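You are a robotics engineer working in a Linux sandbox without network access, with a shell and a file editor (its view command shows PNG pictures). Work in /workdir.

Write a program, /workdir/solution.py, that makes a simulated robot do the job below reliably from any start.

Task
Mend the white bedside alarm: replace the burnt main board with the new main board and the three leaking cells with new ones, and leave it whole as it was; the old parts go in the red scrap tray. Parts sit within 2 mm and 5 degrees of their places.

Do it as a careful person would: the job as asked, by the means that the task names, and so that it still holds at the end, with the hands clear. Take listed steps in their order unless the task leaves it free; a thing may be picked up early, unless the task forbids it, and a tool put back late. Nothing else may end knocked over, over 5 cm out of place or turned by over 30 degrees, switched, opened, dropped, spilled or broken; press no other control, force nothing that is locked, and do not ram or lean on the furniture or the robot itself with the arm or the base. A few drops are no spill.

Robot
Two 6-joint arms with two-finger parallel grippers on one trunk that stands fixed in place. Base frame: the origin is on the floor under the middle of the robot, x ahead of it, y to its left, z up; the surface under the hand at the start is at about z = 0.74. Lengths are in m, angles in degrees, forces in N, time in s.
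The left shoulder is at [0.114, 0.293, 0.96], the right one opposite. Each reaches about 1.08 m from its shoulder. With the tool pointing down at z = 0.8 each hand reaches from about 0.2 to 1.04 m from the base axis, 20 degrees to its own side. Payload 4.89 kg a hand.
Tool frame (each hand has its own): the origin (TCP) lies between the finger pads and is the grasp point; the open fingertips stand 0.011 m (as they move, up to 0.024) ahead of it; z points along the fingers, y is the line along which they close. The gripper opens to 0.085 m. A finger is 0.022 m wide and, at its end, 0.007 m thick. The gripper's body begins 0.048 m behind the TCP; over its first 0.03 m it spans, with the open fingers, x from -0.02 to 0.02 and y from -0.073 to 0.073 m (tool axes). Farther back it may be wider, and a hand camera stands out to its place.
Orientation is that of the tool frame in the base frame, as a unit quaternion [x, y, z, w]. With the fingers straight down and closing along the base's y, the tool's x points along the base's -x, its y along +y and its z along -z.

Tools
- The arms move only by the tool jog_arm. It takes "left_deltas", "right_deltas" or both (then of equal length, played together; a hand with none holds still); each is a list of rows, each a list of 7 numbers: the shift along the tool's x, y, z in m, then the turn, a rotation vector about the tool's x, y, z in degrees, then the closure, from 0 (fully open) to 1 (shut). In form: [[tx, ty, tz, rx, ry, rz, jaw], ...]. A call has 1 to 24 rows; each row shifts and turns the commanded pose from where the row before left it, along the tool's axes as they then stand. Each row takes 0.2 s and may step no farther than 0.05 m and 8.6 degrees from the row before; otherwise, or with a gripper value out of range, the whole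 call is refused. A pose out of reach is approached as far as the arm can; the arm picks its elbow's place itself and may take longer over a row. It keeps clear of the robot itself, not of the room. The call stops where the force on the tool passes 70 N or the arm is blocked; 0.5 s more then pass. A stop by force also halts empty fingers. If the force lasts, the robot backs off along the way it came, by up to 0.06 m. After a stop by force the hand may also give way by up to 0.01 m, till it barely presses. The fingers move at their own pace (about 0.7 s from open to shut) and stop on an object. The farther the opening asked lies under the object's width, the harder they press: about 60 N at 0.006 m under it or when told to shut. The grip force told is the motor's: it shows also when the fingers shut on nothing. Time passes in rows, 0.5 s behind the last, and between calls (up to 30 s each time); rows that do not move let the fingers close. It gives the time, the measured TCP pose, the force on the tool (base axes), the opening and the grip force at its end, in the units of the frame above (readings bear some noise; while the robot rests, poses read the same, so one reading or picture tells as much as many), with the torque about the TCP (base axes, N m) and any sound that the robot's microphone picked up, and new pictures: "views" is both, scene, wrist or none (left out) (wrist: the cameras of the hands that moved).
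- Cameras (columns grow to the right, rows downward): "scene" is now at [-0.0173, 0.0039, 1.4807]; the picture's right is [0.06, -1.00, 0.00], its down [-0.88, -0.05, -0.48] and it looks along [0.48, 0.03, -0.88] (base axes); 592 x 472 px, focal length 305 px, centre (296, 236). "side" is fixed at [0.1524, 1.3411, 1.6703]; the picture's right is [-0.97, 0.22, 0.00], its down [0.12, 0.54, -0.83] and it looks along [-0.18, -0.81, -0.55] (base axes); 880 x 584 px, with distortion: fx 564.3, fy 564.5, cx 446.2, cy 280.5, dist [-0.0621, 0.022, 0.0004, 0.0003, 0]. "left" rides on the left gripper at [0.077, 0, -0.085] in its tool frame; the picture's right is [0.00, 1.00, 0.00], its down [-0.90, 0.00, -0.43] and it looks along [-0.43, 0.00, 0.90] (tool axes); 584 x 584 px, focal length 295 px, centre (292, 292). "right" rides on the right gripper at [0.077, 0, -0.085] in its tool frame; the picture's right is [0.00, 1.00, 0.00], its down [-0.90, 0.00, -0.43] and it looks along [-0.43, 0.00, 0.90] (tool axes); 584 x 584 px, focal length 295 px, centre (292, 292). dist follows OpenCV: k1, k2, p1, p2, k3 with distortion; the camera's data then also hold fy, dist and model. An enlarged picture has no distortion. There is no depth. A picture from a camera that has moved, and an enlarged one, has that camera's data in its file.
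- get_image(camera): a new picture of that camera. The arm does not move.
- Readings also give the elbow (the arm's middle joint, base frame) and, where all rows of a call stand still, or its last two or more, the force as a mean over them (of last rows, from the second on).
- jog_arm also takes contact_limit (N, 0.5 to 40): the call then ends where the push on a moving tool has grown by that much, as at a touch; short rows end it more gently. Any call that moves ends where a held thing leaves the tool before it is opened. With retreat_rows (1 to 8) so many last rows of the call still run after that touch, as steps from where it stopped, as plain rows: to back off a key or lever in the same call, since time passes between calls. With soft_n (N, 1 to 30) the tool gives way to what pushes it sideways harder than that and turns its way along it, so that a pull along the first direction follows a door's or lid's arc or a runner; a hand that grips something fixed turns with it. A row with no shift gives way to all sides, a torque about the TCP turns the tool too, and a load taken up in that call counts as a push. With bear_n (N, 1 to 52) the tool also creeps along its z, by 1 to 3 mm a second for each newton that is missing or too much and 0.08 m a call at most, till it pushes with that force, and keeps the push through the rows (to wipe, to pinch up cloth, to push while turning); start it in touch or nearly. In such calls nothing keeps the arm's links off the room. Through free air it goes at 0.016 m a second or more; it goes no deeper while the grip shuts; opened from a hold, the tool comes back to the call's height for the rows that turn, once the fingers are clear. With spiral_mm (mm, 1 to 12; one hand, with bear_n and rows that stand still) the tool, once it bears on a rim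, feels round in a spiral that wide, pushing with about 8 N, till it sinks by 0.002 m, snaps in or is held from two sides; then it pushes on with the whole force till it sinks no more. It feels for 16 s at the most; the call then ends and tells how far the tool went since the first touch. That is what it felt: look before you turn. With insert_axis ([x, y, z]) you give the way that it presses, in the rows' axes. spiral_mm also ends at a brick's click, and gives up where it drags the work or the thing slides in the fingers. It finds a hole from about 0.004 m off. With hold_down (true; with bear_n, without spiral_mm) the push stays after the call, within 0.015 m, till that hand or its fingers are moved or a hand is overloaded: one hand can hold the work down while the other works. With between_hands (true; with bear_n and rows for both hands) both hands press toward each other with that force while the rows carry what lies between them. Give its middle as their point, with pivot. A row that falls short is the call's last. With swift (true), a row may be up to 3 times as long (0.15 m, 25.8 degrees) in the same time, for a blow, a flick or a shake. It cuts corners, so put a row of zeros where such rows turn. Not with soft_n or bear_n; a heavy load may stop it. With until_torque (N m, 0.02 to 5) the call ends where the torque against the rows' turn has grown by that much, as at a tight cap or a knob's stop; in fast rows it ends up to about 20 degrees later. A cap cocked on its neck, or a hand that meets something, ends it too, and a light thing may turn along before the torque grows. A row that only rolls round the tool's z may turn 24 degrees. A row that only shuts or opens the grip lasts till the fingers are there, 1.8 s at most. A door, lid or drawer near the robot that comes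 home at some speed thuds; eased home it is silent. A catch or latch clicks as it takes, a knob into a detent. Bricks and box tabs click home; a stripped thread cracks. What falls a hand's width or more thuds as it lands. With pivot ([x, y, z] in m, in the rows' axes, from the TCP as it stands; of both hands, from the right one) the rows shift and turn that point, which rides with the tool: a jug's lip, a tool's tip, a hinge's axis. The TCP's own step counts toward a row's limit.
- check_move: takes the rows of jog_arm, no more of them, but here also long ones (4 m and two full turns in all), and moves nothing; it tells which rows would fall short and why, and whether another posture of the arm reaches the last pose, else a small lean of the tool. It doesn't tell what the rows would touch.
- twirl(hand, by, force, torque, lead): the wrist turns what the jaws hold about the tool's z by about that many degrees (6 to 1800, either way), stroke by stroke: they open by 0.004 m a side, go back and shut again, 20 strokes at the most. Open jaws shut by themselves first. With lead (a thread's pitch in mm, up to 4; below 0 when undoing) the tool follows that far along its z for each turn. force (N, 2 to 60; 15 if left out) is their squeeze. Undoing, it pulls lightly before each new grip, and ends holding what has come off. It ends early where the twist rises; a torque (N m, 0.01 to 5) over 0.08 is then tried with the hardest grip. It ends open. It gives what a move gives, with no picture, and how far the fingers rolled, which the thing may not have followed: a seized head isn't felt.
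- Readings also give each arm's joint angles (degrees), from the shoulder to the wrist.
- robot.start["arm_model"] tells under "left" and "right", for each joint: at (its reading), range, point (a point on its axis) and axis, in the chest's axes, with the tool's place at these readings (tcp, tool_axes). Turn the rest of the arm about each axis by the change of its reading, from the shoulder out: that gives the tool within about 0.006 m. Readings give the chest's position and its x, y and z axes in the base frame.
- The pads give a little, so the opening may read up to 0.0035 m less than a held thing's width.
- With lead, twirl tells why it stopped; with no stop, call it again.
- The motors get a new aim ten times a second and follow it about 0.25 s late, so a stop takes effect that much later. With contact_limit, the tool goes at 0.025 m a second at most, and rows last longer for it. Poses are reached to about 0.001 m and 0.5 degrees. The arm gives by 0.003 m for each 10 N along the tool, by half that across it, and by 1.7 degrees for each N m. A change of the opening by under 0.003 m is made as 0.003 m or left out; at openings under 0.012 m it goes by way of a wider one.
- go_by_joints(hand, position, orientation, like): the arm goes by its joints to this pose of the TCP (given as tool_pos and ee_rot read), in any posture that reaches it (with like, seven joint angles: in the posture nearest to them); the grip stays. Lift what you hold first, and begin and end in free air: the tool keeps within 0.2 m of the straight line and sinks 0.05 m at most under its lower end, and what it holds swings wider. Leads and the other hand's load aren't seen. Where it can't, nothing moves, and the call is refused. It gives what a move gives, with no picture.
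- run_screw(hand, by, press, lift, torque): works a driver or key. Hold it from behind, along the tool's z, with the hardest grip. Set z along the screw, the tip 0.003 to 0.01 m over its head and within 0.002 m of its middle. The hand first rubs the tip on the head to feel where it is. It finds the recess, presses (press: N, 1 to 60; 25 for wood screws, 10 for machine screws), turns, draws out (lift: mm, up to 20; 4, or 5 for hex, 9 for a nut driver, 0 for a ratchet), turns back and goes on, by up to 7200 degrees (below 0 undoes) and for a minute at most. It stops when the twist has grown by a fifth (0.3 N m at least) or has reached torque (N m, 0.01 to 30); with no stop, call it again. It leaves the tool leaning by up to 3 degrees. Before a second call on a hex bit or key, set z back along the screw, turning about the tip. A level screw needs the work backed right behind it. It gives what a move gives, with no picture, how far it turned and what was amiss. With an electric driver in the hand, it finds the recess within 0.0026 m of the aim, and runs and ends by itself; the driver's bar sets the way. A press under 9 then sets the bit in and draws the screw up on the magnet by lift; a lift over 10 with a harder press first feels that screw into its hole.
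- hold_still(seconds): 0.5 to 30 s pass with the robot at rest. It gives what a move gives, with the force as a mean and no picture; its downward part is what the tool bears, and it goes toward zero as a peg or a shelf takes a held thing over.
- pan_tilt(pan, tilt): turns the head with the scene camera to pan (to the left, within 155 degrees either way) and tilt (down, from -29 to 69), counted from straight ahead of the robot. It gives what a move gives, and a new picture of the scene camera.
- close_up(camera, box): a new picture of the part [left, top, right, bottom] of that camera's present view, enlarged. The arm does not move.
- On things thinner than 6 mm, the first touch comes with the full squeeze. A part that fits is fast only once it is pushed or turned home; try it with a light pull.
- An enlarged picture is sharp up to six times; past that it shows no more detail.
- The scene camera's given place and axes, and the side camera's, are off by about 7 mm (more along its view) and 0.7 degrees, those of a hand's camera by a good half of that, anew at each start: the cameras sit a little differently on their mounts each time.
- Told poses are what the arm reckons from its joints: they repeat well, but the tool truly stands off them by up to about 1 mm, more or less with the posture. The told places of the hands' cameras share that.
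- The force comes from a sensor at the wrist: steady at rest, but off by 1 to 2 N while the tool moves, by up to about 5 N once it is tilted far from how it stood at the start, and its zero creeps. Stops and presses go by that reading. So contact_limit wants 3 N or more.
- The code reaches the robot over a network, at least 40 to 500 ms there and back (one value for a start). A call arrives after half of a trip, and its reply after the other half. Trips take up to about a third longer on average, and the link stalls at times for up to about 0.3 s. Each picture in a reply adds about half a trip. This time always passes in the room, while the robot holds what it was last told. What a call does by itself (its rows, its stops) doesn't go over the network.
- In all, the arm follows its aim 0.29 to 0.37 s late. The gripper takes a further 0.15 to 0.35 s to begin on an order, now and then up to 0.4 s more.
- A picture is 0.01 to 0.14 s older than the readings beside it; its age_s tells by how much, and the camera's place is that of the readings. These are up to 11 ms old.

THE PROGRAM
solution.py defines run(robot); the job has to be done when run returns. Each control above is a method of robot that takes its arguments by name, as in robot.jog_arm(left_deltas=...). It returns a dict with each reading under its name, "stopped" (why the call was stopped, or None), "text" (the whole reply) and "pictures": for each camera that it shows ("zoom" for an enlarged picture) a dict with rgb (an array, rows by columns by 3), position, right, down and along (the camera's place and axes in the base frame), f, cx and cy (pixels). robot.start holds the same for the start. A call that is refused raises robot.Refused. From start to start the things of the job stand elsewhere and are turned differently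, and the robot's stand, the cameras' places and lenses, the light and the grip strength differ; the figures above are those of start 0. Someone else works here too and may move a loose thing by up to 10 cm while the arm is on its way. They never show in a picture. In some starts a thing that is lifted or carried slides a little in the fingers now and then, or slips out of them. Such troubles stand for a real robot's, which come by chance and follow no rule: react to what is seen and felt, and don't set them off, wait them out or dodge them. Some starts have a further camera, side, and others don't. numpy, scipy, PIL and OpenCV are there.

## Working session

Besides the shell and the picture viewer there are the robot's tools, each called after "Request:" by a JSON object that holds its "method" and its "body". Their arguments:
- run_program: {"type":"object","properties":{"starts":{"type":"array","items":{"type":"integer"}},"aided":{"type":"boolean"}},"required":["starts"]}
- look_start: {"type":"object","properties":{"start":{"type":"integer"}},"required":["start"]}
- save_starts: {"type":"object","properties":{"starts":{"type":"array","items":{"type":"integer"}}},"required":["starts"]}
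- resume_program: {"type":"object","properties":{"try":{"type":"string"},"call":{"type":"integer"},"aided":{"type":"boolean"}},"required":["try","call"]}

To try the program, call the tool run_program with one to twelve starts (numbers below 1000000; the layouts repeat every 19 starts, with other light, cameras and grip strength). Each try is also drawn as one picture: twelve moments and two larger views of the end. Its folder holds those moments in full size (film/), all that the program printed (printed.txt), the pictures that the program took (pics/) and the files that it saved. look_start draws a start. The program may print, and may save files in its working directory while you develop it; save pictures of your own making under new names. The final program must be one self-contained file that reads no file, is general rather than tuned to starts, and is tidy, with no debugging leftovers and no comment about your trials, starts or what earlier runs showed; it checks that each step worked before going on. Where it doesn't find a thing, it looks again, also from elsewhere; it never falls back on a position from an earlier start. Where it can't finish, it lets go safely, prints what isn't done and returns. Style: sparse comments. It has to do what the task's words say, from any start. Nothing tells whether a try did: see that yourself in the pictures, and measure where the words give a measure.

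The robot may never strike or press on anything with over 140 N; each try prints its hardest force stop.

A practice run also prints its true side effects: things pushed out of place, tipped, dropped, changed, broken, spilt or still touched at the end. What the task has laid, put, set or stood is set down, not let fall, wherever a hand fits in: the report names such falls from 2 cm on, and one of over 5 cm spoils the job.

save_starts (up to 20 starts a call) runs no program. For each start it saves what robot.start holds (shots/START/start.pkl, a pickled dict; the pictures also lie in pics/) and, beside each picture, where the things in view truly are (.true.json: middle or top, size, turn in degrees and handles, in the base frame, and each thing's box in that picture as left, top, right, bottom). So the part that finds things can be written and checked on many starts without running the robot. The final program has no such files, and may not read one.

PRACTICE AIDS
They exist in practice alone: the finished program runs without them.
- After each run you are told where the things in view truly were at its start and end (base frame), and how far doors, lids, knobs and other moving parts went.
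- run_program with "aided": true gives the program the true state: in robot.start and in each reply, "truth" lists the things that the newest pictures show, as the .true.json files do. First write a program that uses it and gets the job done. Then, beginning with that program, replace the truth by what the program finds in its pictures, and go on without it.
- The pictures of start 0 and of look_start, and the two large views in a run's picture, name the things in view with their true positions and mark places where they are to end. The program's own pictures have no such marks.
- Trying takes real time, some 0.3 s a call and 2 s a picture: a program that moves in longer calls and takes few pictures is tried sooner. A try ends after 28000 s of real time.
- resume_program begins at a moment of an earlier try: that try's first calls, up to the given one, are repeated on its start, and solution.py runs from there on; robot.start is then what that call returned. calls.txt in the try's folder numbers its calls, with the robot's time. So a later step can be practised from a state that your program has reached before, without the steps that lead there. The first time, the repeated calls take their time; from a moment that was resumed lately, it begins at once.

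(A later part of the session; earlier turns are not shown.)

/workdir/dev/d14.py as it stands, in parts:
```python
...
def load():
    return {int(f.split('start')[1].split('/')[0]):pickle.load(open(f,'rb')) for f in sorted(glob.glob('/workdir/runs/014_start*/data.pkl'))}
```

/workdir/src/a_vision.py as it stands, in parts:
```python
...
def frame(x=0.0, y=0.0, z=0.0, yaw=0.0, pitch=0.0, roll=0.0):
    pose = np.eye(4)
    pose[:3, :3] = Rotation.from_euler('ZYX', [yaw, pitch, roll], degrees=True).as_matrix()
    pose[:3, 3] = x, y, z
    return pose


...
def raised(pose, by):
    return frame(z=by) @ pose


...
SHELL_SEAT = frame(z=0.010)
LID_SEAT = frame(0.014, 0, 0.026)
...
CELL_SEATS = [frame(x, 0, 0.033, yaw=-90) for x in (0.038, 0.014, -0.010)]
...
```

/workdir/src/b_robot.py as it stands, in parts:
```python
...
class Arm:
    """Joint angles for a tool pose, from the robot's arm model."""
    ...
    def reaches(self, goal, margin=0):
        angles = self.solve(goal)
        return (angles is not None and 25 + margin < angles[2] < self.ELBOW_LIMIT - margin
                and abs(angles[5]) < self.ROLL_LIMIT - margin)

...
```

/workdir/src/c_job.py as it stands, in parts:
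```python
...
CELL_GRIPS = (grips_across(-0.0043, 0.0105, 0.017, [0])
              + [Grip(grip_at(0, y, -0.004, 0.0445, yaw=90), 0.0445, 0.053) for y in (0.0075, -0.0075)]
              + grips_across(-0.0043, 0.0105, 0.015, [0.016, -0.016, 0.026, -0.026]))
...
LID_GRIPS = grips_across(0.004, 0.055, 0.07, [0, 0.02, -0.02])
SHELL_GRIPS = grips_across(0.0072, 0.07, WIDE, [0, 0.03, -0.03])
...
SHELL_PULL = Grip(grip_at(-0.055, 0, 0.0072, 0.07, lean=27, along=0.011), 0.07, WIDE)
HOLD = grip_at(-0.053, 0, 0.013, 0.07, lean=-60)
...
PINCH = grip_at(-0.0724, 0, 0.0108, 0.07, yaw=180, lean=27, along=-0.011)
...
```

```bash
cd /workdir && ls runs/015_start1 runs/015_start1/pics | head -80; cat dev/x1.py; cut -c1-200 runs/016_start1/printed.txt | head -70
```

```text
runs/015_start1:
calls.txt
film
film.png
pics
printed.txt
solution.py

runs/015_start1/pics:
000_left.json
000_left.png
000_right.json
000_right.png
000_scene.json
000_scene.png
000_side.json
000_side.png
004_scene.json
004_scene.png
005_zoom.json
005_zoom.png
006_zoom.json
006_zoom.png
007_zoom.json
007_zoom.png
011_zoom.json
011_zoom.png
021_zoom.json
021_zoom.png
024_zoom.json
024_zoom.png
026_zoom.json
026_zoom.png
029_zoom.json
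029_zoom.png
034_zoom.json
034_zoom.png
045_zoom.json
045_zoom.png
047_zoom.json
047_zoom.png
050_zoom.json
050_zoom.png
052_zoom.json
052_zoom.png
057_zoom.json
057_zoom.png
072_zoom.json
072_zoom.png
096_zoom.json
096_zoom.png
109_zoom.json
109_zoom.png
120_zoom.json
120_zoom.png
130_zoom.json
130_zoom.png
140_zoom.json
140_zoom.png
149_zoom.json
149_zoom.png
159_zoom.json
159_zoom.png
173_zoom.json
173_zoom.png
184_zoom.json
184_zoom.png
204_zoom.json
204_zoom.png
214_zoom.json
214_zoom.png
233_zoom.json
233_zoom.png
235_zoom.json
235_zoom.png
251_zoom.json
251_zoom.png
263_zoom.json
263_zoom.png
278_zoom.json

def run(robot):
    link = Link(robot); h = Hand(link, 'right', None)
    G = frame(0.42, 0.12, 0.86, -100) @ POINTING_DOWN
    h.play(G, 0.04)
    def rel(A): 
        d = inv(A) @ h.pose; return '%s %s' % ((d[:3, 3] * 1e3).round(1), Rotation.from_matrix(d[:3, :3]).as_rotvec(degrees=True).round(2))
    print('arrive', rel(G))
    for i in range(2): link.call('hold_still', seconds=0.5); print('still', rel(G))
    for i in range(3): h.jog([[0] * 6]); print('zero', rel(G))
    for ax, st in ((0, 0.0003), (1, 0.0003), (2, 0.0003), (5, 0.2)):
        A = h.pose
        for k, s in enumerate([1] * 5 + [-1] * 7 + [1] * 2):
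            row = [0] * 6; row[ax] = s * st; h.jog([row]); print('ax', ax, s, rel(A), link.last['right_joint angles'] if k in (0, 4, 11) else '')
    A = h.pose
    for s in (1, -1, 1, -1, 1, -1):
        h.jog([[0, 0, s * 0.004, 0, 0, 0]] * 3); print('z12', s, rel(A))
    for s in (1, 1, 1, 1, -1, -1, -1, -1):
        h.jog([[0, 0, s * 0.004, 0, 0, 0]], contact_limit=4); print('z4 touch', s, rel(A))
arrive [-0.1  0.   0.4] [ 0.15 -0.18 -0.02]
still [ 0.1 -0.2  0.1] [ 0.15 -0.18  0.14]
still [ 0.  -0.3  0.1] [ 0.15 -0.18  0.14]
zero [ 0.1 -0.2  0.1] [ 0.15 -0.18  0.14]
zero [ 0.1 -0.2  0.1] [ 0.15 -0.18  0.14]
zero [ 0.1 -0.2  0.1] [ 0.15 -0.18  0.14]
ax 0 1 [-0.  0.  0.] [-0.  0.  0.] [44.4, 30.1, 0.0, 95.1, 125.5, 90.0, -35.5]
ax 0 1 [ 1.   0.6 -0.2] [ 0.07 -0.09 -0.  ] 
ax 0 1 [ 1.   0.5 -0. ] [-0.  0.  0.] 
ax 0 1 [ 1.   0.5 -0.1] [-0.  0.  0.] 
ax 0 1 [ 2.1  0.4 -0. ] [-0.09 -0.07  0.  ] [44.3, 29.9, 0.0, 95.4, 125.6, 90.0, -35.6]
ax 0 -1 [2.1 0.5 0.1] [-0.  0.  0.] 
ax 0 -1 [ 1.   0.7 -0.1] [-0.  0.  0.] 
ax 0 -1 [ 1.   0.7 -0.2] [-0.  0.  0.] 
ax 0 -1 [ 1.   0.7 -0.1] [-0.  0.  0.] 
ax 0 -1 [ 0.1  0.7 -0. ] [-0.  0.  0.] 
ax 0 -1 [ 0.1  0.6 -0.1] [-0.  0.  0.] 
ax 0 -1 [ 0.1  0.6 -0.1] [-0.  0.  0.] [44.4, 30.1, 0.0, 95.1, 125.5, 90.0, -35.5]
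ax 0 1 [ 0.1  0.6 -0.1] [-0.  0.  0.] 
ax 0 1 [ 0.1  0.6 -0.1] [-0.  0.  0.] 
ax 1 1 [-0.  0. -0.] [-0.  0.  0.] [44.4, 30.1, 0.0, 95.1, 125.5, 90.0, -35.5]
ax 1 1 [-0.  0. -0.] [-0.  0.  0.] 
ax 1 1 [-0.  0. -0.] [-0.  0.  0.] 
ax 1 1 [ 0.   1.2 -0.2] [-0.09 -0.07  0.  ] 
ax 1 1 [ 0.   1.2 -0.2] [-0.  0.  0.] [44.5, 30.1, 0.0, 95.2, 125.5, 90.0, -35.4]
ax 1 -1 [ 0.   1.2 -0.2] [-0.  0.  0.] 
ax 1 -1 [ 0.   1.2 -0.2] [-0.  0.  0.] 
ax 1 -1 [0.  0.2 0.1] [-0.  0.  0.] 
ax 1 -1 [-0.1  0.2 -0. ] [-0.  0.  0.] 
ax 1 -1 [-0.1  0.2 -0. ] [-0.  0.  0.] 
ax 1 -1 [-0.1  0.2 -0. ] [-0.  0.  0.] 
ax 1 -1 [-0.  -0.8 -0.2] [-0.  0.  0.] [44.3, 30.2, 0.0, 95.0, 125.5, 90.0, -35.5]
ax 1 1 [-0.  -0.8 -0.3] [-0.  0.  0.] 
ax 1 1 [-0.1  0.2 -0. ] [-0.09 -0.07  0.  ] 
ax 2 1 [0.  0.  0.1] [ 0.09  0.07 -0.  ] [44.4, 30.1, 0.0, 95.1, 125.5, 90.0, -35.5]
ax 2 1 [ 0.1 -0.   1.1] [ 0.09  0.07 -0.  ] 
ax 2 1 [ 0.1 -0.   1. ] [ 0.09  0.07 -0.  ] 
ax 2 1 [ 0.1 -0.   1.1] [ 0.09  0.07 -0.  ] 
ax 2 1 [ 0.1 -0.   1.1] [ 0.09  0.07 -0.  ] [44.4, 30.2, 0.0, 95.2, 125.6, 90.0, -35.5]
ax 2 -1 [ 0.1 -0.   1.1] [ 0.  0. -0.] 
ax 2 -1 [ 0.1 -0.   1.1] [ 0.09  0.07 -0.  ] 
ax 2 -1 [ 0.1 -0.   1.1] [ 0.09  0.07 -0.  ] 
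ax 2 -1 [ 0.1  0.2 -0. ] [ 0.  0. -0.] 
ax 2 -1 [ 0.1  0.2 -0. ] [ 0.09  0.07 -0.  ] 
ax 2 -1 [ 0.1  0.2 -0. ] [ 0.09  0.07 -0.  ] 
ax 2 -1 [ 0.1  0.2 -0. ] [ 0.09  0.07 -0.  ] [44.4, 30.1, 0.0, 95.1, 125.5, 90.0, -35.5]
ax 2 1 [ 0.1  0.2 -0. ] [ 0.09  0.07 -0.  ] 
ax 2 1 [ 0.1  0.2 -0. ] [ 0.09  0.07 -0.  ] 
ax 5 1 [0. 0. 0.] [-0.  0.  0.] [44.4, 30.1, 0.0, 95.1, 125.5, 90.0, -35.5]
ax 5 1 [0. 0. 0.] [-0.  0.  0.] 
ax 5 1 [-0.1  0.   0.1] [0.04 0.48 0.41] 
ax 5 1 [-0.1  0.   0. ] [0.03 0.32 0.41] 
ax 5 1 [-0.1  0.   0. ] [0.04 0.49 0.98] [44.5, 30.3, 0.0, 94.7, 124.9, 90.3, -34.3]
ax 5 -1 [-0.1  0.   0. ] [0.04 0.49 0.98] 
ax 5 -1 [-0.1  0.   0.1] [0.04 0.48 0.41] 
ax 5 -1 [-0.1  0.   0. ] [0.04 0.48 0.41] 
ax 5 -1 [-0.1  0.   0. ] [-0.01 -0.16  0.  ] 
ax 5 -1 [0. 0. 0.] [-0.  0.  0.] 
ax 5 -1 [0. 0. 0.] [-0.  0.  0.] 
ax 5 -1 [0.  0.  0.1] [ 0.04  0.48 -0.49] [44.5, 30.3, 0.0, 94.7, 124.9, 90.3, -35.9]
ax 5 1 [-0.1  0.   0. ] [ 0.04  0.48 -0.49] 
ax 5 1 [-0.  -0.1  0. ] [ 0.04  0.48 -0.  ] 
z12 1 [-0.3  0.1 12.3] [ 0.07 -0.09  0.  ]
z12 -1 [ 0.1 -0.4  0.3] [ 0.07 -0.09  0.  ]
z12 1 [-0.1 -0.3 12.2] [ 0.07 -0.09  0.  ]
z12 -1 [ 0.3 -0.1 -0.1] [ 0.07 -0.09  0.  ]
z12 1 [ 0.4 -0.1 11.5] [ 0.07 -0.09  0.  ]
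z12 -1 [ 0.6 -0.1  0.3] [ 0.07 -0.09  0.  ]
z4 touch 1 [0.5 0.1 3.7] [ 0. -0.  0.]
z4 touch 1 [0.5 0.1 7.8] [ 0. -0.  0.]
```

```bash
cd /workdir && cut -c1-220 runs/015_start1/calls.txt | sed -n '1,6p;156,166p;272,285p'; cat dev/kin.py; cat shots/1/pics/000_scene.true.json | head -c 1500
```

```text
1 3.0 s jog_arm
2 5.3 s jog_arm
3 6.6 s pan_tilt
4 7.2 s close_up
5 7.5 s close_up
6 7.9 s close_up
156 288.4 s jog_arm
157 289.5 s jog_arm
158 291.2 s jog_arm
159 293.6 s jog_arm
160 295.3 s jog_arm
161 297.2 s jog_arm
162 298.7 s jog_arm
163 299.8 s jog_arm
164 300.9 s jog_arm
165 303.5 s jog_arm
166 305.2 s jog_arm
272 490.6 s jog_arm
273 492.0 s jog_arm
274 493.5 s jog_arm
275 494.6 s jog_arm
276 496.4 s jog_arm
277 500.7 s jog_arm
import numpy as np, pickle, json, glob
from scipy.spatial.transform import Rotation as Rot
from base import down, tip, Frame
def turn(a, t):
    K = np.array([[0, -a[2], a[1]], [a[2], 0, -a[0]], [-a[1], a[0], 0]])
    return np.eye(3) + np.sin(t) * K + (1 - np.cos(t)) * K @ K
class Arm:
    def __init__(s, start, h):
        m = start['arm_model'][h]; k = [0, 1, 3, 4, 5, 6]
        c = np.array(start['chest position']); A = np.array(start['chest axes']).T
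        s.at = np.array(m['at'])[k]; s.rng = np.array(m['range'])[k]
        s.pt = np.array(m['point'])[k] @ A.T + c; s.ax = np.array(m['axis'])[k] @ A.T
        s.ax /= np.linalg.norm(s.ax, axis=1)[:, None]
        s.tcp = A @ m['tcp'] + c; s.R0 = A @ np.array(m['tool_axes']).T
    def fk(s, q):
        R = np.eye(3); t = np.zeros(3); P = []; Ax = []
        for i in range(6):
            P.append(R @ s.pt[i] + t); Ax.append(R @ s.ax[i])
            Ri = turn(s.ax[i], np.radians(q[i] - s.at[i]))
            t = t + R @ (s.pt[i] - Ri @ s.pt[i]); R = R @ Ri
        return R @ s.tcp + t, R @ s.R0, np.array(P), np.array(Ax)
    def ik(s, p, R, q=None):
        q = np.array(s.at if q is None else q, float)
        for it in range(60):
            pp, RR, P, Ax = s.fk(q)
            e = np.r_[p - pp, 0.3 * Rot.from_matrix(R @ RR.T).as_rotvec()]
            if np.linalg.norm(e) < 2e-4: return q
            J = np.vstack([np.cross(Ax, pp - P).T, 0.3 * Ax.T])
            d = np.degrees(np.linalg.solve(J.T @ J + 1e-5 * np.eye(6), J.T @ e))
            q += d * min(1, 20 / np.abs(d).max())
        return None
def starts():
    for k in range(19):
        d = pickle.load(open(f'/workdir/shots/{k}/start.pkl', 'rb')); T = {}
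        for f in glob.glob(f'/workdir/shots/{k}/pics/*.true.json'):
            for t in json.load(open(f))['things']: T[(t['name'], str(t.get('centre')))] = t
        yield k, d, list(T.values())
{"time_s": 0.0, "things": [{"name": "clock front case", "centre": [0.413, 0.158, 0.759], "size": [0.15, 0.074, 0.016], "yaw": -134.0, "tilt": 0, "foot_top_z": [0.751, 0.767], "box": [209, 225, 259, 254]}, {"name": "new main board", "centre": [0.34, -0.017, 0.764], "size": [0.046, 0.034, 0.01], "yaw": -90.0, "tilt": 0, "foot_top_z": [0.759, 0.769], "box": [284, 242, 300, 253]}, {"name": "clock back shell", "centre": [0.411, 0.159, 0.775], "size": [0.15, 0.07, 0.028], "yaw": -134.0, "tilt": 0, "foot_top_z": [0.761, 0.789], "box": [208, 208, 259, 251]}, {"name": "new cell", "centre": [0.283, 0.007, 0.756], "size": [0.01, 0.044, 0.01], "yaw": 2.0, "tilt": 0, "foot_top_z": [0.751, 0.761], "box": [277, 264, 293, 269]}, {"name": "new cell", "centre": [0.232, -0.16, 0.745], "size": [0.01, 0.044, 0.01], "yaw": -164.0, "tilt": 180, "foot_top_z": [0.74, 0.75], "box": [336, 276, 351, 284]}, {"name": "new cell", "centre": [0.432, -0.248, 0.745], "size": [0.01, 0.044, 0.01], "yaw": 157.0, "tilt": 0, "foot_top_z": [0.74, 0.75], "box": [353, 217, 367, 224]}, {"name": "battery bay lid", "centre": [0.402, 0.149, 0.785], "size": [0.075, 0.055, 0.015], "yaw": -134.0, "tilt": 0, "foot_top_z": [0.777, 0.792], "box": [220, 216, 251, 244]}, {"name": "red scrap tray", "top": [0.49, -0.082, 0.755], "size": [0.16, 0.11], "yaw": -90.0}, {"name": "scrap tray", "centre": [0.49, -0.082, 0.764], "size": [0.17, 0.12, 0.026], "yaw": -90.0, "tilt": 0, "foot_top_z": [0.751, 0.777], "box": [282, 188, 337, 224]},
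```

```bash
cd /workdir && cat > dev/lib.py <<'E'
import pickle, json, glob, sys
src=''.join(open('/workdir/src/'+f).read() for f in ('a_vision.py','b_robot.py','c_job.py'))
exec(src)
def starts():
    for k in range(19):
        d = pickle.load(open(f'/workdir/shots/{k}/start.pkl', 'rb')); T = {}
        for f in glob.glob(f'/workdir/shots/{k}/pics/*.true.json'):
            for t in json.load(open(f))['things']: T[(t['name'], str(t.get('centre')))] = t
        yield k, d, list(T.values())
E
cat > dev/t5.py <<'E'
from lib import *
for k,d,T in starts():
    R=Arm(d,'right'); L=Arm(d,'left')
    g=lambda n:[t for t in T if t['name']==n]
    c=g('clock back shell')[0]; C=frame(*c['centre'][:2],0.751,c['yaw'])
    def margin(A,P):
        b=A.points[0]; u=P[:3,3]-b; u[2]=0; u/=norm(u); m=-0.1
        while m<0.3 and A.reaches(frame(*(u*m))@P): m+=0.01
        return m
    ms=[margin(R,C@x) for x in (LID_SEAT@LID_GRIPS[0].pose, raised(CELL_SEATS[2]@CELL_GRIPS[0].pose,0.06), raised(SHELL_SEAT@SHELL_PULL.pose,0.06),raised(SHELL_SEAT@SHELL_GRIPS[0].pose,0.06))]
    tr=g('scrap tray')[0]; m=g('project board')[0]; b=g('new main board')[0]
    print(k,'clock',c['centre'][:2],c['yaw'],'reach',np.round(ms,2),'L',[L.reaches(C@x) for x in (HOLD,PINCH)],'mat',m.get('centre',m.get('top'))[:2],m['yaw'],'tray',tr['centre'][:2],tr['yaw'],'board',b['centre'][:2],b['yaw'],'base',R.points[0].round(2))
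E
cd dev && python3 t5.py
```

```text
0 clock [0.391, 0.173] -79.0 reach [0.24 0.21 0.27 0.22] L [np.True_, np.True_] mat [0.415, 0.173] -90.0 tray [0.49, -0.032] -90.0 board [0.34, 0.033] -90.0 base [ 0.06 -0.42  0.96]
1 clock [0.411, 0.159] -134.0 reach [0.24 0.21 0.27 0.23] L [np.True_, np.True_] mat [0.415, 0.123] -90.0 tray [0.49, -0.082] -90.0 board [0.34, -0.017] -90.0 base [ 0.06 -0.42  0.96]
2 clock [0.38, 0.145] -57.0 reach [0.27 0.25 0.28 0.25] L [np.False_, np.False_] mat [0.415, 0.073] -90.0 tray [0.49, -0.132] -90.0 board [0.34, -0.067] -90.0 base [ 0.06 -0.42  0.96]
3 clock [0.45, 0.075] -128.0 reach [0.29 0.26 0.3  0.27] L [np.True_, np.True_] mat [0.515, 0.055] -96.0 tray [0.568, -0.157] -96.0 board [0.426, -0.076] -96.0 base [ 0.06 -0.42  0.96]
4 clock [0.344, 0.077] -79.0 reach [0.3 0.3 0.3 0.3] L [np.False_, np.True_] mat [0.433, 0.085] -94.0 tray [0.513, 0.047] -24.0 board [0.349, -0.05] -94.0 base [ 0.06 -0.42  0.96]
5 clock [0.393, 0.15] -96.0 reach [0.26 0.23 0.29 0.24] L [np.True_, np.True_] mat [0.417, 0.074] -89.0 tray [0.496, -0.13] -89.0 board [0.345, -0.067] -89.0 base [ 0.06 -0.42  0.96]
6 clock [0.517, 0.081] -106.0 reach [0.24 0.21 0.27 0.23] L [np.True_, np.True_] mat [0.433, 0.051] -91.0 tray [0.504, -0.155] -91.0 board [0.355, -0.087] -91.0 base [ 0.06 -0.42  0.96]
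7 clock [0.462, 0.171] -72.0 reach [0.2  0.18 0.22 0.19] L [np.True_, np.True_] mat [0.415, 0.123] -90.0 tray [0.496, -0.037] -86.0 board [0.34, -0.017] -90.0 base [ 0.06 -0.42  0.96]
8 clock [0.412, 0.114] -67.0 reach [0.28 0.25 0.3  0.26] L [np.False_, np.True_] mat [0.465, 0.073] -90.0 tray [0.54, -0.132] -90.0 board [0.39, -0.067] -90.0 base [ 0.06 -0.42  0.96]
9 clock [0.374, 0.033] -111.0 reach [0.3 0.3 0.3 0.3] L [np.True_, np.True_] mat [0.419, 0.007] -91.0 tray [0.49, -0.199] -91.0 board [0.341, -0.132] -91.0 base [ 0.06 -0.42  0.96]
10 clock [0.501, 0.15] -122.0 reach [0.2  0.17 0.23 0.18] L [np.True_, np.True_] mat [0.576, 0.162] -90.0 tray [0.651, -0.043] -90.0 board [0.501, 0.022] -90.0 base [ 0.06 -0.42  0.96]
11 clock [0.524, 0.193] -109.0 reach [0.15 0.12 0.18 0.13] L [np.True_, np.True_] mat [0.465, 0.123] -90.0 tray [0.54, -0.082] -90.0 board [0.39, -0.017] -90.0 base [ 0.06 -0.42  0.96]
12 clock [0.386, 0.169] -134.0 reach [0.25 0.22 0.28 0.23] L [np.True_, np.True_] mat [0.422, 0.084] -91.0 tray [0.496, -0.045] 139.0 board [0.344, -0.054] -91.0 base [ 0.06 -0.42  0.96]
13 clock [0.527, 0.15] -68.0 reach [0.18 0.16 0.19 0.17] L [np.True_, np.True_] mat [0.443, 0.055] -88.0 tray [0.524, -0.148] -88.0 board [0.372, -0.087] -88.0 base [ 0.06 -0.42  0.96]
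14 clock [0.447, 0.28] -98.0 reach [0.12 0.09 0.15 0.1 ] L [np.True_, np.True_] mat [0.415, 0.173] -90.0 tray [0.49, -0.032] -90.0 board [0.34, 0.033] -90.0 base [ 0.06 -0.42  0.96]
15 clock [0.654, 0.209] -105.0 reach [0.06 0.03 0.08 0.04] L [np.True_, np.True_] mat [0.565, 0.123] -90.0 tray [0.64, -0.082] -90.0 board [0.49, -0.017] -90.0 base [ 0.06 -0.42  0.96]
16 clock [0.427, 0.195] -60.0 reach [0.2  0.18 0.22 0.19] L [np.False_, np.False_] mat [0.465, 0.173] -90.0 tray [0.54, -0.032] -90.0 board [0.39, 0.033] -90.0 base [ 0.06 -0.42  0.96]
17 clock [0.54, 0.171] -104.0 reach [0.16 0.13 0.19 0.14] L [np.True_, np.True_] mat [0.465, 0.173] -90.0 tray [0.54, -0.032] -90.0 board [0.39, 0.033] -90.0 base [ 0.06 -0.42  0.96]
18 clock [0.469, 0.219] -106.0 reach [0.16 0.13 0.19 0.14] L [np.True_, np.True_] mat [0.56, 0.232] -93.0 tray [0.653, 0.124] -162.0 board [0.477, 0.096] -93.0 base [ 0.06 -0.42  0.96]
```

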